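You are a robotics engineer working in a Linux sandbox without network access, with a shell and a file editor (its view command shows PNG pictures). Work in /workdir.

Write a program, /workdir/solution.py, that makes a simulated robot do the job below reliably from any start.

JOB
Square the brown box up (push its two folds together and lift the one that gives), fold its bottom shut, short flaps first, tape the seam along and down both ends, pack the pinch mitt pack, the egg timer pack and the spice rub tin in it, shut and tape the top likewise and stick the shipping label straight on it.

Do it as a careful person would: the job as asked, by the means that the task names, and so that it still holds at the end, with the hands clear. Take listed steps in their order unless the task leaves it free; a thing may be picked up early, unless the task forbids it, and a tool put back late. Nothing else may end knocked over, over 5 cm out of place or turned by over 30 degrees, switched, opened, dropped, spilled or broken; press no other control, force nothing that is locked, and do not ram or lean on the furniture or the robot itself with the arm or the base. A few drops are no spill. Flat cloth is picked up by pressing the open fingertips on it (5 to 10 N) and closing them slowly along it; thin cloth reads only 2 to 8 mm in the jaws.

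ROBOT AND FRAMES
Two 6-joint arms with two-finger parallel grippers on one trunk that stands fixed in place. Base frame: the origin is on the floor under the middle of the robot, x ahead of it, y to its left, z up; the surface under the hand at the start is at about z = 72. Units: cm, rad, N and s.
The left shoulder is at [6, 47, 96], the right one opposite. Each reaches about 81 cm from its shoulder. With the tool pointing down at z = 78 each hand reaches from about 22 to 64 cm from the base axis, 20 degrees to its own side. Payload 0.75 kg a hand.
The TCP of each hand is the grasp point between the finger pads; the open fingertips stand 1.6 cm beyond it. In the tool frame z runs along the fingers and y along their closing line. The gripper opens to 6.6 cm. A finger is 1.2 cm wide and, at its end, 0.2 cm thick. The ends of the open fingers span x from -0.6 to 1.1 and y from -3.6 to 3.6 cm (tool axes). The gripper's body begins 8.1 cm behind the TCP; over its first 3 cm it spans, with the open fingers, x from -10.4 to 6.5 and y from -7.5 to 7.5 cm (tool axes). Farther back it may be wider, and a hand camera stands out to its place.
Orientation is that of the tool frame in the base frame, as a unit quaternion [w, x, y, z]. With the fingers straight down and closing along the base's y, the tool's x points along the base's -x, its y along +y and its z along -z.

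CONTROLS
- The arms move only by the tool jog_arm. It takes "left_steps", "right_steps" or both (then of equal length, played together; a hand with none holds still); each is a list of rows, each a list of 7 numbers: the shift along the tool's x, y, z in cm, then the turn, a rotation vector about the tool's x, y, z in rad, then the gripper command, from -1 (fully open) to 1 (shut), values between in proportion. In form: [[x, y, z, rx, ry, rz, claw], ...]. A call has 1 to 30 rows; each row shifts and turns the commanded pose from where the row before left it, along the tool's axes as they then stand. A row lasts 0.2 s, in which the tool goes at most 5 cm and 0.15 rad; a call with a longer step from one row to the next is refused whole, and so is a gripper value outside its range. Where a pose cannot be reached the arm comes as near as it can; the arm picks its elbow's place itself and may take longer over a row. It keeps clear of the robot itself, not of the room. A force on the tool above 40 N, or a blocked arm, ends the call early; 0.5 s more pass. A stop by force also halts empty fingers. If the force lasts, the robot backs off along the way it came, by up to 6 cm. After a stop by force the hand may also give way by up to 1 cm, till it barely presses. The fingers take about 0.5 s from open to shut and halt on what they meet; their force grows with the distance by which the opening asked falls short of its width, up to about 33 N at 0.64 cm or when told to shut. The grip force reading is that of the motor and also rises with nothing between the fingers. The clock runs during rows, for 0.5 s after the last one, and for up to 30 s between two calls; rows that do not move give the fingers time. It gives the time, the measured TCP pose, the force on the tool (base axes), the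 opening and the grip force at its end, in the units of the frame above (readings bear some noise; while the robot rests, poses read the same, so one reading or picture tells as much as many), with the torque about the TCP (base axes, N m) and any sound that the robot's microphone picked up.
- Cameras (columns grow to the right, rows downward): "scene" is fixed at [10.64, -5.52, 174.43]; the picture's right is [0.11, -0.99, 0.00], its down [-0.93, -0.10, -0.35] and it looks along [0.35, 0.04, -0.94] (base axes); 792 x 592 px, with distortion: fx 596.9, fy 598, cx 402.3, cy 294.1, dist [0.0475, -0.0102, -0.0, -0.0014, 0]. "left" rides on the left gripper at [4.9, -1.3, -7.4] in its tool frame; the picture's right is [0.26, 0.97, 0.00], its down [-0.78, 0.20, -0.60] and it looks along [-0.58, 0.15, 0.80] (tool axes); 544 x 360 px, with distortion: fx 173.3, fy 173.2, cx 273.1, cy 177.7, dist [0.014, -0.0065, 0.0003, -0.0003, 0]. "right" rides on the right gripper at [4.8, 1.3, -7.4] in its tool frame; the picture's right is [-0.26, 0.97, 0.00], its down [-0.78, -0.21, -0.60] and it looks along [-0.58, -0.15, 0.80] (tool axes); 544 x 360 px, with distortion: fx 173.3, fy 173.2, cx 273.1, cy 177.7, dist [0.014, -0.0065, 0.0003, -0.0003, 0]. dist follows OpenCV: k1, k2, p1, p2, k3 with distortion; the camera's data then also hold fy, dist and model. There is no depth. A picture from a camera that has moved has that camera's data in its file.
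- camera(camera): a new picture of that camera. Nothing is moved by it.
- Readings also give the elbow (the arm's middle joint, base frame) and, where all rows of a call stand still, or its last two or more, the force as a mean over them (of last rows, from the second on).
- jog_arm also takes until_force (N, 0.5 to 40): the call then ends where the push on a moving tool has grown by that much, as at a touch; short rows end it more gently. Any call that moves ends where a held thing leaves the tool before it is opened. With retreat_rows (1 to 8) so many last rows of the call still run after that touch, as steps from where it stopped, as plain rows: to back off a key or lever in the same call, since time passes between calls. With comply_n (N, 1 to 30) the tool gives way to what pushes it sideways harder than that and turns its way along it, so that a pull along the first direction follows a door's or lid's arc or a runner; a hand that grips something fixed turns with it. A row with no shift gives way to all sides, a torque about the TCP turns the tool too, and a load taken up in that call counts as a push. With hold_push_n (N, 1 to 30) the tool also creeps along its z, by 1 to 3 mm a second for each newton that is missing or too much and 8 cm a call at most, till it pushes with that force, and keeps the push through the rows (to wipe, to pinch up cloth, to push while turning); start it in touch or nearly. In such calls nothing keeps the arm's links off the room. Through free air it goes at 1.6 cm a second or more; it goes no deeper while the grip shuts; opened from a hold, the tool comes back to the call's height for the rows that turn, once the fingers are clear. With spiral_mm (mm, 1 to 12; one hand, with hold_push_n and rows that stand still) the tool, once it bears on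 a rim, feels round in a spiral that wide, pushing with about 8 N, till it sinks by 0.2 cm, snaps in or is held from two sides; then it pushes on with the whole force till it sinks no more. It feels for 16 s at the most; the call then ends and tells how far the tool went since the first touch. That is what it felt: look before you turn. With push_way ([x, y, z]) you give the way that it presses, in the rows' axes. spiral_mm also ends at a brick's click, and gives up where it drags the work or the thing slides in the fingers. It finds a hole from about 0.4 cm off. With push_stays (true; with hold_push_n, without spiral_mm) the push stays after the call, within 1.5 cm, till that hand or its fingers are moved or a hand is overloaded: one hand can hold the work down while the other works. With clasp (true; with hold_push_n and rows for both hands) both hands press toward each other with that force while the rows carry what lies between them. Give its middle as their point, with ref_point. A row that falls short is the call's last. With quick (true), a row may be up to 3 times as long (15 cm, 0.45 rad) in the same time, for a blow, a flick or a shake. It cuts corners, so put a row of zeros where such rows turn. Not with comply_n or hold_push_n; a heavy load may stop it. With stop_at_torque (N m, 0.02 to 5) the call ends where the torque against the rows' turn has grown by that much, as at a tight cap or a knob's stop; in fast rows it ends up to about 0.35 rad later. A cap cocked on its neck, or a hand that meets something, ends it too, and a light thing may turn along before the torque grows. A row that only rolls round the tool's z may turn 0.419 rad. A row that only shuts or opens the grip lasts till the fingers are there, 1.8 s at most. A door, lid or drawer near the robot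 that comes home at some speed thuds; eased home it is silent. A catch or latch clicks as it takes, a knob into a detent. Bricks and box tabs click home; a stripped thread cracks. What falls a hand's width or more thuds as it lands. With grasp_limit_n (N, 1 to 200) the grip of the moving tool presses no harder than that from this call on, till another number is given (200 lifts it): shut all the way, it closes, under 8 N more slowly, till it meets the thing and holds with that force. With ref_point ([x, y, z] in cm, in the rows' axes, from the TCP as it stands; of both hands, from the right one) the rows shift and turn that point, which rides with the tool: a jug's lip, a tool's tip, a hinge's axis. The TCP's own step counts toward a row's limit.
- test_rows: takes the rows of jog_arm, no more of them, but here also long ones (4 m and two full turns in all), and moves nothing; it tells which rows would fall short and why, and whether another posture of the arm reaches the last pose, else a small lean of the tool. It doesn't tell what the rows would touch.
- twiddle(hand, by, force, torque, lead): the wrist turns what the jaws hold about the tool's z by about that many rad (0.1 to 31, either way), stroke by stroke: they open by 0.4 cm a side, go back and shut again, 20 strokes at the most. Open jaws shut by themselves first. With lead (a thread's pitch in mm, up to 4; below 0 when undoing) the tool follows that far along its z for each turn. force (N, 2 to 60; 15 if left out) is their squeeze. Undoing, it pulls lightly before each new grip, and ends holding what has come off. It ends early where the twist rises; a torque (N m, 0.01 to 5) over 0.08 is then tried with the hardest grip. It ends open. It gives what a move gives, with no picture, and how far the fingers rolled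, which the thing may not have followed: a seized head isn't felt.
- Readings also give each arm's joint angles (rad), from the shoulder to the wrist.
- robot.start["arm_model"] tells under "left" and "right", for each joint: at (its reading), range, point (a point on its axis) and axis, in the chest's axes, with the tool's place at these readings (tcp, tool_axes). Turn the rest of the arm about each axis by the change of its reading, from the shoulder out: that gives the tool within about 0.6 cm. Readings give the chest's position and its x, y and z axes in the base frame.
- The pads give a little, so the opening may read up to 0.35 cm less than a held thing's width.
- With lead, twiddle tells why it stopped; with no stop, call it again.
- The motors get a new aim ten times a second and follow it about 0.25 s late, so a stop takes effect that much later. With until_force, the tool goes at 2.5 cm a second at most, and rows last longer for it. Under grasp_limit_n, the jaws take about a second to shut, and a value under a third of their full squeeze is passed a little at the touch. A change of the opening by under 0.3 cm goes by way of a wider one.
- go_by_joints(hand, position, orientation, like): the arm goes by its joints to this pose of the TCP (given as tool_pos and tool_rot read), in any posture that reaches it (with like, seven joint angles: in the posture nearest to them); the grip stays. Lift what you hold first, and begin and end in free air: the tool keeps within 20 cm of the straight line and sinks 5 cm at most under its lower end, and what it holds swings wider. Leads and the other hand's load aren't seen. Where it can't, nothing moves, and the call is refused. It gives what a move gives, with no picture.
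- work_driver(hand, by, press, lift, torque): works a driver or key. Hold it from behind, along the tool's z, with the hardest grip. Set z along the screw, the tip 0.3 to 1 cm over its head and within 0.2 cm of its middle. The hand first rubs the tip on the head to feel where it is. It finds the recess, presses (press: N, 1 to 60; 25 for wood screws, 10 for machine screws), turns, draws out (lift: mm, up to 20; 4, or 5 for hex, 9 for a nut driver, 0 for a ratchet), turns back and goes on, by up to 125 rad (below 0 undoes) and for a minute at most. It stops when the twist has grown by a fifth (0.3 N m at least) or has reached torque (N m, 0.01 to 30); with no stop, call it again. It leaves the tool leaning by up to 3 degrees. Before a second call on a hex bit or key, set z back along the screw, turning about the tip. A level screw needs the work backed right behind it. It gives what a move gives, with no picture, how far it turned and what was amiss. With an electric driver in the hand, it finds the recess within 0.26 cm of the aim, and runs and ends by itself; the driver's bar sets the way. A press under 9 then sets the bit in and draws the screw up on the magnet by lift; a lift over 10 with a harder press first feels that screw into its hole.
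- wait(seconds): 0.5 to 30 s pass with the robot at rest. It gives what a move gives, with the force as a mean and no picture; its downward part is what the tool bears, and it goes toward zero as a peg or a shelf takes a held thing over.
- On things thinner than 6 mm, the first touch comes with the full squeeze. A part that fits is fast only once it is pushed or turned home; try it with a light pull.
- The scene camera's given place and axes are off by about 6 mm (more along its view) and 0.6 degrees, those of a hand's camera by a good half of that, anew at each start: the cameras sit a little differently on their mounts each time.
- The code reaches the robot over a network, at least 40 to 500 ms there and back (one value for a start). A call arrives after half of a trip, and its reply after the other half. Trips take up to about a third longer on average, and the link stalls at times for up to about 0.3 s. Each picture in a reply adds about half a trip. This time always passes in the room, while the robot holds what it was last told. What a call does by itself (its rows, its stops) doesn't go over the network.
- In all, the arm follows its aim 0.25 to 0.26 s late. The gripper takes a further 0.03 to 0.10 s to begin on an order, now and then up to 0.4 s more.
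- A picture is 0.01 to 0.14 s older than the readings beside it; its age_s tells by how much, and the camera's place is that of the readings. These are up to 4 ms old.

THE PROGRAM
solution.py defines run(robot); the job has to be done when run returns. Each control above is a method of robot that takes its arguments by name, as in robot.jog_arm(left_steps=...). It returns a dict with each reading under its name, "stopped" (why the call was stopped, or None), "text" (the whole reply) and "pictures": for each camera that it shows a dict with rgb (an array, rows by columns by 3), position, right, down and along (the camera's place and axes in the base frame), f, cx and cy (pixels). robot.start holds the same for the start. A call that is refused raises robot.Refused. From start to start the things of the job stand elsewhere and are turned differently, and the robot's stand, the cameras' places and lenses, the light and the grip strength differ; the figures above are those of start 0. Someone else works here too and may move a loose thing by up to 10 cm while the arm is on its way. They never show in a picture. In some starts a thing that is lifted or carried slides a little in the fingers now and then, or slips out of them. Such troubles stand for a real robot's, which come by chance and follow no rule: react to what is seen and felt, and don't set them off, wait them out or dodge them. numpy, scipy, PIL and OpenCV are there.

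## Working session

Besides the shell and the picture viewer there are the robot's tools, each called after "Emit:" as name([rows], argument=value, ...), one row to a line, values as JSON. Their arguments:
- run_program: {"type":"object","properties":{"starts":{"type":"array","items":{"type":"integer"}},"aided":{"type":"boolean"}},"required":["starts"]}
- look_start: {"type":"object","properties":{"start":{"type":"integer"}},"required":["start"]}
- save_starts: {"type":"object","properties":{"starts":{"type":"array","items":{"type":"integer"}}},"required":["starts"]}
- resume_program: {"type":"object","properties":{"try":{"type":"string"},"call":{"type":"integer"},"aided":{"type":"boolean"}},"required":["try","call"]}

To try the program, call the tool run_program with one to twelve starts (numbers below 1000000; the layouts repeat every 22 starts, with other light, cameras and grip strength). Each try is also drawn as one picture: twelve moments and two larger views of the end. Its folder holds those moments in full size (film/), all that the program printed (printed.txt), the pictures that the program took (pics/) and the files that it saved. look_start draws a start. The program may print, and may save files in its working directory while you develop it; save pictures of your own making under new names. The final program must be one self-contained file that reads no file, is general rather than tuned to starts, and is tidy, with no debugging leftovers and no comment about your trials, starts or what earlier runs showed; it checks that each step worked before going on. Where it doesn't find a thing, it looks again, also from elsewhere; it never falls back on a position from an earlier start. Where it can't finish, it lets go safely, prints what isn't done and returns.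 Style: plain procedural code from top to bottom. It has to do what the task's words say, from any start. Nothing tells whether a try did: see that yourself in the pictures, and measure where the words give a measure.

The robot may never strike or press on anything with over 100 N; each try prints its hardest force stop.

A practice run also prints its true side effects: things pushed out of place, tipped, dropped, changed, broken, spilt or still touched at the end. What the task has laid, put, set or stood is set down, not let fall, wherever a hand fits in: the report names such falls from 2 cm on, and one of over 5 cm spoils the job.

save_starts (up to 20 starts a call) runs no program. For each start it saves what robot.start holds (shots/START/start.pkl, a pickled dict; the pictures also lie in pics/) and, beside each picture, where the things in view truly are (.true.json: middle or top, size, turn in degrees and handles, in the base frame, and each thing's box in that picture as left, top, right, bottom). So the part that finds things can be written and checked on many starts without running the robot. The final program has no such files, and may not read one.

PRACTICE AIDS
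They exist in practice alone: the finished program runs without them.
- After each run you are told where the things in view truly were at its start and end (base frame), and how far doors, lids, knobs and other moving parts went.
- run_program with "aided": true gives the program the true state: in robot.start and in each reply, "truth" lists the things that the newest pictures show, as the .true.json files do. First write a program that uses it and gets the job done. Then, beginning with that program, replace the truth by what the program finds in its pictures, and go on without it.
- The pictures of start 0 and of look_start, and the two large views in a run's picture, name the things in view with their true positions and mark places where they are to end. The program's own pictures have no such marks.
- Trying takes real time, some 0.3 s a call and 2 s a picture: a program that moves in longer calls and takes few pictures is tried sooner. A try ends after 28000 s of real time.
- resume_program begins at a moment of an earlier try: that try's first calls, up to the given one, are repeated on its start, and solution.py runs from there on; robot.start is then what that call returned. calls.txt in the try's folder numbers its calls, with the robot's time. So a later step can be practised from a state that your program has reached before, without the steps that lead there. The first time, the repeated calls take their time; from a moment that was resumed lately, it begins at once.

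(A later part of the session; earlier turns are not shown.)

```bash
cd /workdir && cat src/10_geo.py src/20_move.py src/25_plan.py
```

```text
import itertools

import cv2
import numpy as np
from scipy.optimize import least_squares
from scipy.spatial.transform import Rotation

HANDS = ('left', 'right')
TABLE = 72.0
UP = np.array([0.0, 0.0, 1.0])
S = {}  # the robot, its last readings, where each hand is aimed, and what has been measured


class Trouble(Exception):
    """A step that could not be done."""


# ---------------------------------------------------------------- geometry

def V(*values):
    return np.array(values, float)


def unit(v):
    v = np.asarray(v, float)
    return v / np.linalg.norm(v)


def cosd(degrees):
    return np.cos(np.radians(degrees))


def sind(degrees):
    return np.sin(np.radians(degrees))


def wrap(angle):
    return (angle + np.pi) % (2 * np.pi) - np.pi


def rot(vector):
    return cv2.Rodrigues(np.asarray(vector, float))[0]


def rotvec(R):
    return Rotation.from_matrix(R).as_rotvec()


def turn(axis, degrees):
    return rot(unit(axis) * np.radians(degrees))


def rz(a):
    c, s = np.cos(a), np.sin(a)
    return np.array([[c, -s, 0], [s, c, 0], [0, 0, 1]])


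def ry(a):
    c, s = np.cos(a), np.sin(a)
    return np.array([[c, 0, s], [0, 1, 0], [-s, 0, c]])


def frame(z, y):
    """Tool axes with the fingers along z, closing as nearly as can be along y."""
    z = unit(z)
    y = unit(y - z * np.dot(y, z))
    return np.column_stack([np.cross(y, z), y, z])


def leaning(toward, degrees):
    """The direction straight down, tilted toward a level direction."""
    return -UP * cosd(degrees) + unit(toward) * sind(degrees)


def at_tip(point, R, y=0.0):
    """The tool pose that puts the fingertips (or the one at this tool y) at a point."""
    return point - R @ V(0.25, y, 1.6), R


def shifted(tool, by):
    return tool[0] + by, tool[1]


# ---------------------------------------------------------------- arm kinematics

SIDE = {'left': -1.0, 'right': 1.0}
UPPER, FORE, HAND, CRANK = 30.59, 30.0, 19.97, 0.1974
Q_LOW = V(-3.0, -1.75, 0.15, -3.0, -1.78, -3.0)
Q_HIGH = V(3.0, 1.18, 3.0, 3.0, 2.14, 3.0)
STIFFNESS = V(60, 280, 320, 80, 300, 9)  # N m per rad


def shoulder(hand):
    return V(6, -47 * SIDE[hand], 96)


def arm_points(hand, q):
    """Elbow, wrist, TCP and tool axes at these joint angles."""
    s = SIDE[hand]
    waist = rz(s * q[0])
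    elbow = shoulder(hand) + waist @ ry(q[1] + CRANK)[:, 2] * UPPER
    forearm = waist @ ry(q[1] + q[2])
    wrist = elbow + forearm[:, 2] * FORE
    R = forearm @ rz(s * q[3]) @ ry(q[4]) @ rz(s * q[5])
    return elbow, wrist, wrist + R[:, 2] * HAND, R


def forward(hand, q):
    return arm_points(hand, q)[2:]


def postures(hand, p, R):
    """Both elbow-up sets of joint angles for a tool pose; none if it is out of reach."""
    s = SIDE[hand]
    w = p - R[:, 2] * HAND - shoulder(hand)
    d = np.linalg.norm(w)
    if not 5 < d < UPPER + FORE - 0.02:
        return []
    heading, lean = np.arctan2(w[1], w[0]), np.arctan2(np.hypot(w[0], w[1]), w[2])
    a = np.arccos((UPPER ** 2 + d * d - FORE ** 2) / (2 * UPPER * d))
    b = np.arccos((FORE ** 2 + d * d - UPPER ** 2) / (2 * FORE * d))
    M = (rz(heading) @ ry(lean + b)).T @ R
    bend = np.arccos(np.clip(M[2, 2], -1, 1))
    u, v = np.arctan2(M[1, 2], M[0, 2]), np.arctan2(M[2, 1], -M[2, 0])
    return [V(s * heading, lean - a - CRANK, a + b + CRANK, s * wrap(u + flip), sign * bend, s * wrap(v + flip))
            for flip, sign in ((0, 1), (np.pi, -1))]


def nearest_posture(hand, p, R, near):
    found = [near + wrap(q - near) for q in postures(hand, p, R)]
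    return min(found, key=lambda q: np.abs(q - near).sum()) if found else None


def allowed(q, margin=0.0):
    return q is not None and bool((q > Q_LOW + margin).all() and (q < Q_HIGH - margin).all())


def true_pose(hand, q, error=None):
    """Where the tool really is at these joint readings. The error: joint offsets, shift, turn, camera mount."""
    error = S['error'][hand] if error is None else error
    p, R = forward(hand, q + error[:6])
    return p + error[6:9], rot(error[9:12]) @ R


def joints_for(hand, tool, near=None):
    """The joint readings that really put the tool at a pose: those next to near, or else all allowed ones."""
    error = S['error'][hand]
    p, R = tool[0] - error[6:9], rot(-error[9:12]) @ tool[1]
    if near is None:
        return [q - error[:6] for q in postures(hand, p, R) if allowed(q - error[:6])]
    q = nearest_posture(hand, p, R, near + error[:6])
    return None if q is None else q - error[:6]


# ---------------------------------------------------------------- motion

def begin(robot):
    S.update({'put back': {}}, robot=robot, reading=robot.start, grip={}, aim={}, sent={}, held={}, weight={}, watcher=None, heard='',
             drift={hand: np.zeros(6) for hand in HANDS}, bias={hand: np.zeros(6) for hand in HANDS},
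             casts={'left': [], 'right': [], 'scene': []},
             error={'left': np.zeros(18), 'right': np.zeros(18), 'scene': np.zeros(6)},
             room={'table': [block((60, 0, TABLE - 10), (200, 300, 20))], 'bench': [block((0, 0, 73), (39, 130, 21))],
                   'leaflet': [block((76, -20, 85), (30, 70, 28))]})
    for hand in HANDS:
        take_stock(hand)
        S['grip'][hand] = 6.6


def read_pose(hand):
    w, x, y, z = S['reading'][hand + '_tool_rot']
    return V(*S['reading'][hand + '_tool_pos']), Rotation.from_quat([x, y, z, w]).as_matrix()


def joints(hand):
    """The measured joint angles, refined by the finer reading of the tool's pose."""
    q = np.delete(S['reading'][hand + '_joint angles'], 2)
    fine = nearest_posture(hand, *read_pose(hand), q)
    return fine if fine is not None and np.abs(fine - q).max() < 0.03 else q


def pose(hand):
    return true_pose(hand, joints(hand))


def aim(hand):
    return true_pose(hand, S['aim'][hand])


def tip(hand, y=0.0):
    p, R = pose(hand)
    return p + R @ V(0.25, y, 1.6)


def gap(hand):
    return S['reading'][hand + '_finger_gap']


def between(a, b, share):
    return a[0] + (b[0] - a[0]) * share, a[1] @ rot(rotvec(a[1].T @ b[1]) * share)


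def follow(hand, tools, q):
    """Joint angles along a run of tool poses, or None where the arm cannot keep to it."""
    path = []
    for tool in tools:
        new = joints_for(hand, tool, q)
        if not allowed(new) or np.abs(new - q).max() > 0.9:
            return None
        path.append(new)
        q = new
    return path


def straight(start, ways, step, twist):
    """Rows along straight lines through each hand's waypoints; the hands pass their waypoints together."""
    rows, last = {hand: [] for hand in ways}, dict(start)
    for i in range(max(len(way) for way in ways.values())):
        goal = {hand: way[min(i, len(way) - 1)] for hand, way in ways.items()}
        n = max(max(np.linalg.norm(goal[h][0] - last[h][0]) / step,
                    np.linalg.norm(rotvec(last[h][1].T @ goal[h][1])) / twist) for h in ways)
        n = max(1, int(np.ceil(n - 1e-6)))
        for hand in ways:
            rows[hand] += [between(last[hand], goal[hand], k / n) for k in range(1, n + 1)]
        last = goal
    return rows


def give(hand, q, point, push):
    """How far the joints give way when a point (in tool axes) pushes with this force."""
    def place(q):
        p, R = forward(hand, q)
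        return p + R @ point

    return V(*[(place(q + 1e-3 * e) - place(q)) @ push for e in np.eye(6)]) * 10 / STIFFNESS


def pressing(hand, tool, point, push):
    """The pose to aim at so that the tool rests at a pose while a point of it pushes with this force."""
    q = joints_for(hand, tool, S['aim'][hand])
    if q is None:
        raise Trouble('a place is out of the %s hand\'s reach' % hand)
    return true_pose(hand, q + give(hand, q, tool[1].T @ (point - tool[0]), push))


def order_for(hand, q, drift):
    """The pose to command so that the soft joints come to rest at q, against their weight and friction."""
    def energy(q):
        elbow, wrist, p = arm_points(hand, q)[:3]
        return (0.43 * elbow[2] + 0.24 * wrist[2] + 0.26 * p[2]) / 30

    sag = V(0, 1, 0.88, 1, 1, 0) * V(*[energy(q) - energy(q + 1e-3 * e) for e in np.eye(6)]) / 1e-3
    friction = V(0.1, 0.14 + 0.62 * abs(sag[1]), 0.38, 0.15, 0.16, 0.12)
    load = give(hand, q, *S['weight'][hand]) if hand in S['weight'] else 0
    return forward(hand, q + S['bias'][hand] + load + np.radians(friction * drift - sag))


def take_stock(hand, push=np.zeros(3)):
    """Takes the hand to be aimed where it is, while its fingertips push with this force."""
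    S['aim'][hand], S['bias'][hand] = joints(hand), give(hand, joints(hand), V(0, 0, 1.6), push)
    S['sent'][hand] = order_for(hand, S['aim'][hand], S['drift'][hand])


def orders_along(hand, path):
    """The poses to command along a joint path, and the way that each joint last moved."""
    orders, last, drift = [], S['aim'][hand], S['drift'][hand]
    for q in path:
        drift = np.clip(drift + (q - last) / 0.002, -1, 1)
        orders.append((order_for(hand, q, drift), drift))
        last = q
    return orders


def play(paths, rest=1, **options):
    """Runs joint paths as rows of jog_arm. Returns why it stopped early, or None."""
    count = max(len(path) for path in paths.values()) + rest
    paths = {hand: list(path) + [path[-1]] * (count - len(path)) for hand, path in paths.items()}
    orders = {hand: orders_along(hand, path) for hand, path in paths.items()}
    plan, last = [], S['sent']
    for i in range(count):
        goal = {hand: orders[hand][i][0] for hand in paths}
        parts = straight(last, {hand: [goal[hand]] for hand in paths}, 4.95, 0.149)
        plan += [(i, dict(zip(parts, part))) for part in zip(*parts.values())]
        last = goal
    size = int(np.ceil(len(plan) / np.ceil(len(plan) / 30)))
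    for first in range(0, len(plan), size):
        part, rows = plan[first:first + size], {}
        lines = {hand: [S['sent'][hand]] + [goal[hand] for _, goal in part] for hand in paths}
        for hand, line in lines.items():
            claw = float(np.clip(1 - S['grip'][hand] / 3.3, -1, 1))
            rows[hand + '_steps'] = [[*map(float, R0.T @ (p - p0)), *map(float, rotvec(R0.T @ R)), claw]
                                     for (p0, R0), (p, R) in zip(line, line[1:])]
        S['reading'] = S['robot'].jog_arm(**rows, **options)
        S['heard'] += ''.join(line for line in S['reading']['text'].splitlines() if line.startswith('heard'))
        stopped = S['reading']['stopped']
        if 'out of reach' in S['reading']['text']:
            stopped = stopped or 'fell short'
        for hand, line in lines.items():
            if stopped:
                S['drift'][hand] = np.zeros(6)
                take_stock(hand)
            else:
                S['sent'][hand], S['drift'][hand] = line[-1], orders[hand][part[-1][0]][1]
                S['aim'][hand] = nearest_posture(hand, *forward(hand, paths[hand][part[-1][0]]), joints(hand))
        if stopped:
            return stopped
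    return None


def move(left=None, right=None, step=3.0, twist=0.12, grips=None, rest=1, **options):
    """Moves one hand or both along straight lines to a tool pose, or through a list of them."""
    S['grip'].update(grips or {})
    ways = {hand: way if isinstance(way, list) else [way]
            for hand, way in (('left', left), ('right', right)) if way is not None}
    for hand in grips or {}:
        ways.setdefault(hand, [aim(hand)])
    rows = straight({hand: aim(hand) for hand in ways}, ways, step, twist)
    paths = {hand: follow(hand, rows[hand], S['aim'][hand]) for hand in ways}
    for hand in ways:
        if paths[hand] is None:
            raise Trouble('the %s hand cannot follow its way' % hand)
    stopped = play(paths, rest, **options)
    if stopped and not options:
        raise Trouble('a move was stopped: %s' % stopped)
    return stopped


def set_grip(hand, opening, rest=3, **options):
    S['grip'][hand] = opening
    return play({hand: [S['aim'][hand]]}, rest, **options)


def joint_line(hand, start, goal):
    """Evenly spaced joint angles from start to goal, no row longer than jog_arm takes."""
    fine = [forward(hand, start + (goal - start) * k / 12) for k in range(13)]
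    need = max(max(np.linalg.norm(b[0] - a[0]) / 4.2, np.linalg.norm(rotvec(a[1].T @ b[1])) / 0.135)
               for a, b in zip(fine, fine[1:]))
    n = int(max(12 * need, np.abs(goal - start).max() / 0.2)) + 1
    return [start + (goal - start) * k / n for k in range(1, n + 1)]


def run_joints(hand, path):
    """Runs one hand's joint path; a stretch where the wrist is nearly straight is left to go_by_joints."""
    bends = np.abs([q[4] for q in path])
    straight_wrist = np.flatnonzero(bends < 0.3)
    if not len(straight_wrist):
        return play({hand: path})
    first = straight_wrist[0]
    last = min([i for i in range(first, len(path)) if bends[i] >= 0.3] + [len(path) - 1])
    stopped = play({hand: path[:first] or [S['aim'][hand]]}, rest=0)
    if stopped:
        return stopped
    (p, R), drift = orders_along(hand, path[first:last + 1])[-1]
    S['reading'] = S['robot'].go_by_joints(hand=hand, position=p.tolist(), like=np.insert(path[last], 2, 0).tolist(),
                                           orientation=np.roll(Rotation.from_matrix(R).as_quat(), 1).tolist())
    S['aim'][hand], S['sent'][hand], S['drift'][hand] = path[last], (p, R), drift
    if S['reading']['stopped']:
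        take_stock(hand)
        return S['reading']['stopped']
    return run_joints(hand, path[last + 1:]) if path[last + 1:] else None


def settle(*hands, within=0.2, tries=2):
    """Takes up what is left of the lag of hands that touch nothing."""
    goals = {hand: aim(hand) for hand in hands}
    for _ in range(tries):
        off = [hand for hand, (p, R) in goals.items()
               if np.linalg.norm(p - pose(hand)[0]) > within or np.linalg.norm(rotvec(R @ pose(hand)[1].T)) > 0.015]
        for hand in off:
            take_stock(hand)
        if not off:
            return
        move(**{hand: goals[hand] for hand in off}, step=1.5)


def bear_up(*hands, gain=0.8, reach=3.3):
    """Commands each hand farther on by what its load has held it back, up to a reach that limits the force."""
    for hand in hands:
        q = S['aim'][hand]
        bias = S['bias'][hand] + gain * (q - joints(hand))
        arm = np.linalg.norm((aim(hand)[0] - shoulder(hand))[:2])
        most = V(reach / arm, 0.0, 0.0, 0.02, 0.0, 0.02)
        S['bias'][hand] = np.clip(bias, -most, most)


def relax(*hands):
    for hand in hands:
        S['bias'][hand] = np.zeros(6)


def forget_load(hand):
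    for record in ('held', 'weight', 'put back'):
        S[record].pop(hand, None)


def check_grip(hand, what, least, most):
    if not least < gap(hand) < most:
        raise Trouble('the %s is not properly in the %s hand' % (what, hand))


def touch(hand, by, newtons=6.0, step=0.4):
    """Shifts a hand slowly until it meets something. Tells whether it did."""
    return move(**{hand: shifted(aim(hand), by)}, step=step, until_force=newtons) is not None


# ---------------------------------------------------------------- keeping clear of things

def hand_points(hand, opening):
    """Points on the outside of the gripper, in tool axes."""
    half = opening / 2
    one_side = [(x + (x_base - x) * t, half + thick * t, 1.6 - 7.1 * t) for t in (0, 0.25, 0.5, 0.75, 1)
                for x, x_base in ((-0.35, -2.3), (0.85, 3.3)) for thick in (0, 2.2)]
    one_side += [(-2, 7.5, -8.1), (2, 7.5, -8.1), (-2, 7.5, -11), (2, 7.5, -11), (-2, 3.7, -8.1), (2, 3.7, -8.1),
                (4.5, 3, -10.5), (-10.4, 2.2, -11.8), (-8.5, 2.2, -10), (-6, 2.2, -12), (-7.5, 2.2, -15.5),
                (3, 3, -15), (-3, 3, -15), (3, 3.5, -21), (-3, 3.5, -21)]
    lens = [(x, SIDE[hand] * y, z) for x, y, z in ((6.5, 1.3, -8), (5, 1.3, -6.9), (5.5, 2.6, -8), (5.5, 0, -8))]
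    return np.vstack([one_side, V(*one_side) * V(1, -1, 1), lens])


def arm_cloud(hand, q, opening=None):
    """Points on the gripper, on what it holds and under the forearm."""
    elbow, wrist = arm_points(hand, q)[:2]
    p, R = true_pose(hand, q)
    points = hand_points(hand, S['grip'][hand] if opening is None else opening)
    points = np.vstack([points, S['held'].get(hand, np.zeros((0, 3)))])
    return np.vstack([points @ R.T + p, [elbow + (wrist - elbow) * t - 3.5 * UP for t in (0.3, 0.55, 0.8)]])


def block(middle, size, R=np.eye(3)):
    return V(*middle), R, V(*size) / 2


def clearance(points, blocks):
    """The least distance of any point from any block; below zero where one is inside."""
    least = np.inf
    for middle, R, half in blocks:
        d = np.abs((points - middle) @ R) - half
        least = min(least, (np.linalg.norm(np.maximum(d, 0), axis=1) + np.minimum(d.max(1), 0)).min())
    return least


def room(without=()):
    return [one for name, blocks in S['room'].items() if name not in without for one in blocks]


def other_arm(hand):
    """Blocks around the other hand and its forearm."""
    other = HANDS[hand == 'left']
    elbow, wrist, p, R = arm_points(other, S['aim'][other])
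    blocks = [block(p + R @ V(0.3, 0, -3), (5, S['grip'][other] + 4, 9), R), block(p + R @ V(1.5, 0, -9.5), (9, 15, 4), R),
              block(p + R @ V(-3.5, 0, -13), (14, 6, 6), R), block(p + R @ V(0, 0, -19), (7, 7, 8), R),
              block((elbow + wrist) / 2, (7, 7, 30), frame(wrist - elbow, np.cross(UP, wrist - elbow)))]
    if other in S['held']:
        low, high = S['held'][other].min(0), S['held'][other].max(0)
        blocks.append(block(p + R @ (low + high) / 2, high - low, R))
    return blocks


def pointing(hand, p, target, roll=0.0):
    """Joint angles that put the tool at p, pointing at a target, with this angle of the last joint."""
    z = unit(target - p)
    for q in sorted(postures(hand, p, frame(z, V(0.3, 1, 0.1))), key=lambda q: abs(q[3])):
        q[5] = roll
        if allowed(q, 0.1):
            return q
    return None


def raised(hand, q, by):
    p, R = true_pose(hand, q)
    back = unit((shoulder(hand) - p) * V(1, 1, 0))
    for draw in (0, 0.5, 1):
        up = joints_for(hand, (p + (UP + draw * back) * by, R), q)
        if allowed(up):
            return up
    return q


def ease(hand, way, blocks=(), opening=None):
    """How easily an arm follows a list of tool poses (below 0: not at all), and from which joint angles."""
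    rows = [way[0]] + straight({hand: way[0]}, {hand: way}, 3.0, 0.12)[hand]
    best = (-np.inf, None)
    for q in joints_for(hand, way[0]):
        path = follow(hand, rows, q)
        if path is not None:
            path = np.array(path)
            spare = np.minimum(path - Q_LOW, Q_HIGH - path).min(0)
            score = min(1, np.abs(path[:, 4]).min() / 0.45, spare.min() / 0.2, (path[:, 2].min() - CRANK) / 0.4)
            if blocks:
                score = min(score, clearance(np.vstack([arm_cloud(hand, q, opening) for q in path]), blocks) / 2)
            best = max(best, (score - 0.02 * np.abs(path[:, 3]).mean(), q), key=lambda entry: entry[0])
    return best


def best_option(hand, way_for, options, without=(), opening=None):
    """The ease of the option whose way the arm follows best, that option, and the joint angles to begin from."""
    best, blocks = (0, None, None), room(without)
    for option in options:
        score, q = ease(hand, way_for(option), blocks, opening)
        if score > best[0] + (0.05 if best[2] is not None else 0):
            best = score, option, q
        if score > 0.9:
            break
    return best


def choose(hand, *plan):
    option, q = best_option(hand, *plan)[1:]
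    note('   choose', hand, (round(best_option(hand, *plan)[0], 2), option))
    if q is None:
        raise Trouble('the %s hand has no way to do the next step' % hand)
    return option, q


def both(way):
    """The arguments of move for a function that gives each hand's way."""
    return {hand: way(hand) for hand in HANDS}


def from_above(tool, height=9):
    return [shifted(tool, UP * height), tool]


def travel(hand, goal, opening=None, margin=2.5):
    """Takes a hand through free air to a tool pose or to joint angles, by the joints and clear of things.

    If the other hand has only been taking a picture, it gets out of the way first.
    """
    watcher, S['watcher'] = S['watcher'], None
    if watcher not in (None, hand):
        park(watcher)
    if opening is not None and hand not in S['held']:
        S['grip'][hand] = opening
    start, obstacles = S['aim'][hand], [*S['room'].values(), other_arm(hand)]
    goals = joints_for(hand, goal) if isinstance(goal, tuple) else [goal] * (goal is not None)
    if not goals:
        raise Trouble('a place is out of the %s hand\'s reach' % hand)
    end = min(goals, key=lambda q: np.abs(q - start).sum() + abs(q[3]))

    def gaps(path):
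        cloud = np.vstack([arm_cloud(hand, q) for q in path])
        return V(*[clearance(cloud, blocks) for blocks in obstacles])

    need = np.minimum(margin, gaps([start, end]) - 0.3)
    routes = [[]] + [[raised(hand, start, by), raised(hand, end, by)] for by in (5, 10, 18)]
    for x, y, z in ((32, 22, 106), (30, 36, 108), (32, 28, 116)):
        p = V(x, -y * SIDE[hand], z)
        via = pointing(hand, p, p - UP, (start[5] + end[5]) / 2)
        if via is not None:
            routes += [[via], [raised(hand, start, 10), via, raised(hand, end, 10)]]
    best = (-np.inf, None)
    for route in routes:
        stops = [start] + route + [end]
        path = [q for a, b in zip(stops, stops[1:]) for q in joint_line(hand, a, b)]
        best = max(best, ((gaps(path) - need).min(), path), key=lambda entry: entry[0])
        if best[0] >= 0:
            break
    tight(hand, best[0], dict(zip([*S['room'], 'arm'], zip(gaps([end]), gaps(best[1])))))
    if (gaps(best[1]) < np.minimum(need, 0.5) - 0.7).any():
        raise Trouble('the %s hand finds no free way' % hand)
    if run_joints(hand, best[1]) and run_joints(hand, joint_line(hand, S['aim'][hand], end)):
        raise Trouble('the %s hand was stopped on its way' % hand)


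def park(hand):
    p = V(30, -34 * SIDE[hand], 104)
    travel(hand, pointing(hand, p, p - UP))
```

```bash
cd /workdir && cat src/40_flat.py src/45_survey.py src/50_square.py
```

```text
# ---------------------------------------------------------------- the flat box, and measuring the arms against it

def flat_edges():
    """The edges of the flat box's upper layer: x from the lower long wall's middle toward the right fold."""
    edges = []
    for s in (1, -1):
        for a, b, outward in (((-11.6, 12.8), (3.6, 12.8), (0, 1)), ((4.4, 13.15), (27.6, 13.15), (0, 1)),
                              ((-11.7, 5.5), (-11.7, 12.6), (-1, 0)), ((27.7, 5.5), (27.7, 13), (1, 0)),
                              ((3.72, 5.5), (3.72, 12.6), (1, 0)), ((4.28, 5.5), (4.28, 12.6), (-1, 0))):
            ends = [(x, y * s, np.interp(x, (-12, 4), (0.78, 1.3))) for x, y in (a, b)]
            edges.append((*ends, (outward[0], outward[1] * s, 0)))
    return edge_points(edges)


FLAT = flat_edges()


def flat_shape(place):
    return drawn(FLAT, rz(place[2]), V(place[0], place[1], TABLE))


def find_flat(cams, near, span, most):
    place = search(cams, flat_shape, LIT_CARD, near, span, turns(most, 3), 1.3)
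    place, _, hits, share, _ = fit_edges(cams, flat_shape, place, (3, 3, 0.1), CARD, (12, 8, 5, 3, 2))
    told('flat', place, hits, share)
    return place if hits > 70 and share > 0.6 else None


def note_flat(place):
    S['box'], S['stance'] = place, 'flat'
    R, at = standing(place, 0.7)
    S['room']['box'] = [block(at + R[:, 0] * 8, (40.4, 26.4, 1.4), R)]


def camera_against_flat(cam, place):
    """How a camera's given pose has to be shifted and turned to see the flat box at this place."""
    hand, best = cam['name'] != 'scene', None
    for reaches in ((8, 5, 3, 2, 2), (18, 12, 8, 5, 3, 2, 2), (32, 24, 16, 10, 6, 3, 2, 2)):
        _, errors, hits, share, information = fit_edges([cam], lambda _: flat_shape(place), [], [], CARD,
                                                        reaches, (1.5, 0.06) if hand else (1.5, 0.015))
        if best is None or hits > best[0]:
            best = hits, share, nudged(cam, errors[0]), information
        if share > 0.85:
            break
    hits, share, real, information = best
    if hits < 70 or share < 0.6:
        return None
    given = cam['given']
    R = sum(np.outer(real[k], given[k]) for k in ('right', 'down', 'along'))
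    shift = real['position'] - given['pivot'] - R @ (given['position'] - given['pivot'])
    floor = np.diag(np.repeat((0.15, 0.004) if hand else (0.03, 0.0005), 3) ** 2)
    weight = np.linalg.cholesky(np.linalg.inv(np.linalg.inv(information) + floor)).T
    return dict(name=cam['name'], joints=given.get('joints'), pivot=given['pivot'], place=place,
                shift=shift, turn=R, weight=weight)


ERROR_SPREAD = np.r_[np.radians([0.8, 0.8, 1.2, 2.5, 0.8, 1.8]), [0.6] * 3, [0.018] * 3, [0.2] * 3, [0.005] * 3]


def calibrate(views, place):
    """Finds the box's place and the errors of both arms and the scene camera that agree with all views."""
    spread = np.r_[[20, 20, 1], ERROR_SPREAD, ERROR_SPREAD, [0.5] * 3, [0.008] * 3]
    start = np.r_[place, np.zeros(42)]

    def misses(x):
        out = [(x - start) / spread]
        for view in views:
            R = rz(x[2] - view['place'][2])
            pivot = R @ (view['pivot'] + view['shift'] - V(*view['place'][:2], 0)) + V(x[0], x[1], 0)
            if view['name'] == 'scene':
                model = x[39:]
            else:
                model = hand_error(view['name'], view['joints'], x[3:21] if view['name'] == 'left' else x[21:39])
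            miss = view['weight'] @ np.r_[pivot - view['pivot'] - model[:3], rotvec(R @ view['turn']) - model[3:]]
            out.append(miss / (1 + miss @ miss / 40) ** 0.25)
        return np.concatenate(out)

    guess = np.r_[place, S['error']['left'], S['error']['right'], S['error']['scene']]
    x = least_squares(misses, guess, x_scale=spread, max_nfev=12).x
    S['error'] = {'left': x[3:21], 'right': x[21:39], 'scene': x[39:]}
    return x[:3]


VIEWS = {'right': (((-4, -6, 24), 0.3), ((0, -22, 18), 0.0), ((-2, -18, 18), 1.6), ((-13, -6, 20), 1.7),
                   ((-2, 6, 22), 0.2), ((-4, -2, 22), -1.4)),
         'left': (((-6, 18, 24), 0.3), ((2, 26, 17), 0.0), ((0, 24, 18), 1.6), ((-12, 20, 20), 1.5),
                  ((-10, 14, 18), -1.4), ((2, 28, 26), -1.2))}


def measure_arms():
    """Finds the flat box and looks at it from several postures of each arm, which tells the arms' errors."""
    for hand in HANDS:
        park(hand)
    scene, usual = look('scene'), V(38, -15, -np.pi / 2)
    place = find_flat([scene], usual, (18, 24), 45)
    if place is None:
        place = look_for('flat box', 'right', find_flat, usual, 20, 45, distance=32)
    views = [camera_against_flat(scene, place)]
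    for hand in HANDS:
        for offset, roll in VIEWS[hand]:
            middle = V(place[0], place[1], TABLE) + 8 * rz(place[2])[:, 0]
            p = middle + offset
            p[0] = np.clip(p[0], 28, 44)
            for _ in range(8):
                q = pointing(hand, p, middle, roll)
                if q is not None and q[2] > 0.6:
                    break
                p = p + 3 * unit((shoulder(hand) - p) * V(0.3, 1, 0))
            travel(hand, q)
            views.append(camera_against_flat(look(hand), place))
            if views[-1]:
                place = calibrate([view for view in views if view], place)
        park(hand)
        if sum(bool(view) and view['name'] == hand for view in views) < 3:
            raise Trouble('the %s camera does not show the flat box well enough' % hand)
    note('   views', ''.join(view['name'][0] if view else '-' for view in views))
    told('flat', place)
    note_flat(place)


def find_everything():
    """Finds the things to pack, the tape gun and the label, and the tray and the leaflet that are to be kept clear of."""
    cams = [watch('right', V(64, -16, 82), 26, -150), look('scene')]
    leaflet = find_leaflet(cams, V(64, -18, -np.pi / 2), (18, 26))
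    if leaflet is not None:
        R = leaflet_axes(leaflet)
        S['room']['leaflet'] = [block(standing(leaflet)[1] + R @ V(0, 15, -3), (42, 30, 6), R)]
    note_gun(look_for('tape gun', 'right', find_gun, V(42, -53, 0), 18, distance=26))
    S['gun place'] = S['gun']
    park('right')
    near = V(41, 20, 0, TABLE + 0.4)
    cams = [watch('left', standing(near, 2)[1], 27)]
    for name in SIZES:
        place = find_thing(cams, near, 24, name)
        note_thing(name, look_for(name, 'left', find_thing, near, 24, name) if place is None else place)
    near = np.mean([S[name][:3] for name in SIZES], 0)
    tray = find_tray([watch('left', standing(near)[1], 30), look('scene')], near, 3)
    note_tray(look_for('tray', 'left', find_tray, near, 5, distance=30) if tray is None else tray)
    note_label(look_for('label', 'left', find_label, V(63, 15, 0), 18))
    feet = [middle + R @ (half * (x, y, 0)) for name in ('box', 'tray', 'feeder', 'gun')
            for middle, R, half in S['room'][name] for x in (-1, 1) for y in (-1, 1)]
    S['known table'] = cv2.convexHull(np.float32(feet)[:, :2].copy())
    park('left')


# ---------------------------------------------------------------- squaring the box up
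# The flat box's place is the middle of its lower long wall, and the heading from its left fold to its right one.

TIP_CORNERS = V(*[(x, y, 1.6) for x in (-0.35, 0.85) for y in (-0.2, 0.2)])


def from_shoulder(hand, point, lean, swing, roll):
    """Tool axes that lean from the hand's shoulder toward a point, or by a swing to one side of it."""
    toward = rz(np.radians(swing)) @ unit((point - shoulder(hand)) * V(1, 1, 0))
    return frame(leaning(toward, lean), np.cross(UP, toward)) @ rz(np.radians(roll))


def drag_flat(place, goal):
    """Presses on the flat box and drags it toward another place, and returns where it should then be.

    Both hands do so if they reach it; one alone cannot turn it. The fingers stay nearly upright, for only then
    do the pads bear on the card.
    """
    def way(hand, style):
        spots = []
        for k in range(7):
            middle, along, across = box_axes(place + (goal - place) * k / 6)
            spots.append(middle + along * style[0] + across * style[1] + UP * (1.35 + 0.2 * SIDE[hand]))
        R = from_shoulder(hand, spots[3], *style[2:])
        return [at_tip(spot, R) for spot in [spots[0] + UP * 5] + spots + [spots[-1] + UP * 5]]

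    def plan(hand, stations, leans=(22, 12)):
        styles = [(station, side, lean, swing, roll) for swing in (0, -25, 25) for side in (0, 4, -4, 9, -9)
                  for station in stations for lean in leans for roll in (0, 60, -60)]
        return hand, lambda style: way(hand, style), styles, ['table', 'box'], 0

    left = next((one for one in (plan('left', [-9]), plan('left', [-10.5], [25])) if best_option(*one)[0] >= 0.15), None)
    plans = [left, plan('right', [19, 14])] if left else [plan('right', [6])]
    goal = goal if left else np.r_[goal[:2], place[2]]
    ways = {}
    for hand, *rest in plans:
        style, q = choose(hand, *rest)
        ways[hand] = way(hand, style)
        travel(hand, q, 0)
    check_unmoved('flat box', flat_shape, CARD, place, least=0.15)
    move(**{hand: shifted(way[1], UP * 0.8) for hand, way in ways.items()}, step=1.5)
    settle(*ways)
    sunk = dict.fromkeys(ways, 0.0)  # how far the card gives way under each hand

    def pressed(hand, tool, drag):
        tool, pull = shifted(tool, -UP * sunk[hand]), unit(ways[hand][-2][0] - ways[hand][1][0])
        return pressing(hand, tool, tool[0] + tool[1][:, 2] * 1.6, pull * drag - UP * 6)

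    for _ in range(2):
        move(**{hand: pressed(hand, way[1], 0) for hand, way in ways.items()}, step=0.5, rest=2)
        sunk = {hand: np.clip(way[1][0][2] - pose(hand)[0][2], 0, 0.9) for hand, way in ways.items()}
        note('   sunk', sunk)
    move(**{hand: [pressed(hand, tool, 3) for tool in way[1:-1]] for hand, way in ways.items()}, step=0.8, rest=2)
    show('dragged', list(ways))
    move(**{hand: way[-2:] for hand, way in ways.items()}, step=1)
    return goal


def ridge(angle):
    """Where the right fold is, along the box and above the table, when the end walls stand at this angle."""
    return 12 + 16 * cosd(angle), 0.4 + 16 * sind(angle)


def hook(place, style, x, z):
    """The right hand, 5 cm open, with its outer fingertip at a point and the other one above the box."""
    lean, side, offset = style
    middle, along, across = box_axes(place)
    return at_tip(middle + along * x + across * offset + UP * z, frame(leaning(-along, lean), along * side), 2.5 * side)


def anchor(place, style, x, z):
    """The shut left hand with its foremost corner so far along the box and its lowest one so high."""
    lean, azimuth, roll, offset = style
    middle, along, across = box_axes(place)
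    toward = rz(place[2] + np.radians(azimuth))[:, 0]
    R = frame(leaning(toward, lean), np.cross(UP, toward)) @ rz(np.radians(roll))
    corners = TIP_CORNERS @ R.T
    foremost = corners[(corners @ along).argmax()]
    return middle + along * x + across * offset + UP * z - V(*foremost[:2], corners[:, 2].min()), R


def anchor_style(place):
    """The best way to set the left hand against its fold, and how steeply the wall may rise beside it."""
    middle, along, _ = box_axes(place)
    blocks, best, body = room(['table', 'box']), (-np.inf, None, 0), hand_points('left', 0)
    for style in itertools.product((22, 30, 38, 44), (0, 20, -20, 40, -40), range(0, 360, 30), (0, 3, -3)):
        p, R = anchor(place, style, -12.9, 0)
        corners, points = (np.split(np.vstack([TIP_CORNERS, body[body[:, 2] < 0]]) @ R.T + p - middle, [4]))
        inward, up = points @ along + 12.9, points[:, 2]
        steepest = np.degrees(np.arctan2(up, inward))[np.hypot(inward, up) < 17.5].min()
        merit = min(steepest - 95, 0) - 0.04 * abs(style[1]) - 0.6 * abs(style[3])
        if corners[(corners @ along).argmax(), 2] < 0.5 and up.min() > 1 and merit > best[0]:
            score = ease('left', from_above((p, R), 6) + [(p - along * 2 + UP * 8, R)], blocks, 0)[0]
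            if score > 0.15:
                best = max(best, (merit - 15 * max(0, 0.7 - score), style, steepest), key=lambda entry: entry[0])
    note('   anchor', best)
    if best[1] is None:
        raise Trouble('the left hand cannot get at the fold of the box')
    return best[1:]


def flat_points(place, angles=(2,)):
    """Points round the box as it lies on its side with its end walls at these angles."""
    points = []
    for angle in angles:
        x, z = ridge(angle)
        corners = V((-12.3, 0.4), (12, 0.4), (x, z), (x - 24, z), (-12.3, 0.4))
        points += [(u, v, w) for a, b in zip(corners, corners[1:]) for u, w in np.linspace(a, b, 10, endpoint=False)
                   for v in np.linspace(-13.2, 13.2, 7)]
    return V(*points) @ rz(place[2]).T + V(place[0], place[1], TABLE)


def flat_berth(place, gain):
    """The nearest place where the flat box has room to open and both hands have room at its folds, if it gains so much."""
    around, things = room(['table', 'box']), [one for name in SIZES for one in S['room'][name]]
    least = min(0.5, clearance(flat_points(place), around))

    def merit(goal):
        middle, along, _ = box_axes(goal)
        left, hooks = middle - along * 12 + UP * 0.5, [hook(goal, (9, -1, offset), 28.8, 0) for offset in (0, -3, 3)]
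        margins = [(66 - np.linalg.norm((left - shoulder('left'))[:2])) / 4, (22 - abs(np.degrees(goal[2]) + 87)) / 10,
                   clearance(left[None], S['room']['tray']) / 3, clearance(left[None], things) / 8,
                   max(clearance(hand_points('right', 5) @ R.T + p, S['room']['gun']) for p, R in hooks) / 2]
        if min(margins) > 0:
            margins.append(clearance(flat_points(goal, (2, 60, 100, 135)), around) / 1.5 + 0.2)
        return min(1, *margins) - 0.1 * np.maximum(1 - V(*margins), 0).sum() - 0.008 * np.linalg.norm((goal - place) * V(1, 1, 20))

    goals = [V(x, y, np.radians(heading)) for x in range(34, 45, 2) for y in range(-26, -3) for heading in (-96, -90, -84, -78)]
    for goal in sorted(goals, key=merit, reverse=True):
        if merit(goal) < merit(place) + gain * np.clip(merit(place) + 0.6, 0.3, 1):
            return place
        passes = min(clearance(flat_points(place + (goal - place) * k / 5), around) for k in range(1, 5))
        if passes > least - 0.4 and np.linalg.norm((goal - place) * V(1, 1, 20)) > 1.8:
            note('   berth', goal, np.degrees(goal[2]), merit(goal), merit(place))
            return goal
    return place


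def square_up(place, angle, push):
    """Pushes the two folds together, lifts the right one, and bends the walls past upright so that they stay up.

    The end walls stand at an angle to begin with; push is the force that opens a flat box.
    """
    along = box_axes(place)[1]
    stance, steepest = anchor_style(place)

    def lifting_way(style):
        return from_above(hook(place, style, 28.8, 0), 7) + [hook(place, style, *ridge(a)) for a in range(10, 136, 25)]

    styles = [(lean, side, offset) for offset in (0, -3, 3) for lean in (13, 9) for side in (-1, 1)]
    style, q = choose('right', lifting_way, styles, ['table', 'box'], 5)
    edge, height = ridge(angle) if angle else (28, 0)

    def folds(out, left, right):
        return dict(left=anchor(place, stance, -12 - out, left), right=hook(place, style, edge + out, height + right))

    travel('right', joints_for('right', folds(0.9, 0, 7)['right'], q), 5)
    travel('left', ease('left', from_above(folds(0.9, 0, 0)['left'], 6), room(['table', 'box']), 0)[1], 0)
    if not angle:
        check_unmoved('flat box', flat_shape, CARD, place, least=0.15)
    move(**folds(0.9, 1.5, 1.8), step=1.5)
    settle(*HANDS)
    depth = V(0.3, 0.6)
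    for _ in range(4):
        move(**folds(0.9, *depth), step=0.4, rest=2)
        floor = V(*[pose(hand)[0][2] - tool[0][2] for hand, tool in folds(0.9, 0, 0).items()])
        depth = np.minimum(depth, floor - V(0.4, 0.35))
        note('   floor', floor, force('right').round())
    if max(floor) > 0.9 + 0.2 * S['goes'] and not angle:
        raise Trouble('a hand has come down on the box')
    low = 0 if angle else floor[1]
    under = -0.4 if angle else 0.9
    move(**folds(0.9, floor[0] + 0.12, low + under), step=0.4, rest=2)
    settle(*HANDS, within=0.1)
    move(**folds(-0.2, floor[0] + 0.12, low + under), step=0.3)
    if angle < 60:
        braced = pressing('left', aim('left'), tip('left'), along * (3 if angle else push - 8))
        lift = [hook(place, style, edge - 2, height + low + under)] + [hook(place, style, 25.2, 5)] * (not angle)
        move(left=braced, right=lift, step=0.4)
        inward = (aim('right')[1].T @ -along).tolist()
        move(right=aim('right'), rest=10, hold_push_n=9 if angle else push, push_way=inward)
        move(right=shifted(aim('right'), UP * (14 - max(height, 5))), step=0.35, rest=2, hold_push_n=9 if angle else push, push_way=inward)
        th('rise')
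        move(right=aim('right'), rest=15, hold_push_n=7, push_way=inward)
        take_stock('right', -along * 8)
        span = np.linalg.norm(tip('right', 2.5 * style[1]) - tip('left'))
        note('   span', span)
        if not 29 < span < 38:
            relax('right')
            back = [hook(place, style, 12 + 15 * cosd(a), 16 * sind(a)) for a in (35, 20, 8) if a > angle]
            move(left=folds(0, floor[0] + 0.12, 0)['left'], right=back or aim('right'), step=0.6)
            raise Trouble('the box did not open')
    shift = (pose('left')[0] - folds(0, 0, 0)['left'][0]) @ along

    def bend(angles, newtons):
        """Follows the right fold while pressing on it, which keeps the box from sliding."""
        nonlocal low
        for x, z in map(ridge, angles):
            for _ in range(3):
                tool = hook(place, style, x + shift, z + low)
                if not move(right=pressing('right', tool, tool[0], -UP * newtons), step=0.5, until_force=30):
                    break
                low += 0.3
            note('     bend', round(low, 2), pose('right')[0] - tool[0], force('right').round())
            bear_up('right', gain=0.6, reach=2.6)

    upright = steepest - 5
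    bend(np.linspace(max(angle, 68), upright, 4), 3)
    bend([upright], 8)
    th('upright')
    move(left=[shifted(pose('left'), along * x + UP * z) for x, z in ((-1, 1), (-3, 8))], step=2)
    note_box(box_numbers(place), 'on its side')
    park('left')
    bend(np.arange(upright + 5, 108, 5), 9)
    bend((112, 118, 124, 129), 6)
    th('over')
    S['robot'].wait(seconds=10)
    relax('right')
    move(right=[hook(place, style, ridge(a)[0] + shift, ridge(a)[1] + up) for a, up in ((120, 0.3), (105, 0.8), (90, 2), (84, 7))], step=1)
    take_stock('right')


def open_box():
    """Squares the box up, from flat or from where an earlier go has left it."""
    place = S['box'][:3]
    if S['stance'] == 'on its side':
        find_box(*[(box_numbers(place, skew=skew), 'on its side') for skew in (0, 20, 40, 55, 70, 85)])
        place = S['box'][:3]
    angle = 90 - np.degrees(S['box'][3]) if S['stance'] == 'on its side' else 0
    if angle < 14:
        angle = 0
        for drags_left in range(6, -1, -1):
            middle = standing(place)[1] + 8 * rz(place[2])[:, 0]
            seen = find_flat([watch(hand, middle, 25, -105 * SIDE[hand]) for hand in HANDS] + [look('scene')], place, 12, 24)
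            place = look_for('flat box', 'right', find_flat, place, 14, 45, distance=30) if seen is None else seen
            note_flat(place)
            goal = flat_berth(place, 0.55 if S['goes'] else min(0.75, 0.87 - 0.12 * drags_left))
            if goal is place or not drags_left:
                break
            place = drag_flat(place, place + (goal - place) / np.ceil(np.linalg.norm(goal - place) / 8))
            note_flat(place)
    if angle < 82:
        S['stance'] = 'on its side'
        square_up(place, angle, 15 + 3 * S['goes'])
        find_box(*[(box_numbers(place, skew=skew), 'on its side') for skew in (0, 20, 40, 55, 70, 85)])
    if abs(S['box'][3]) > np.radians(12):
        raise Trouble('the box does not stay square')
```

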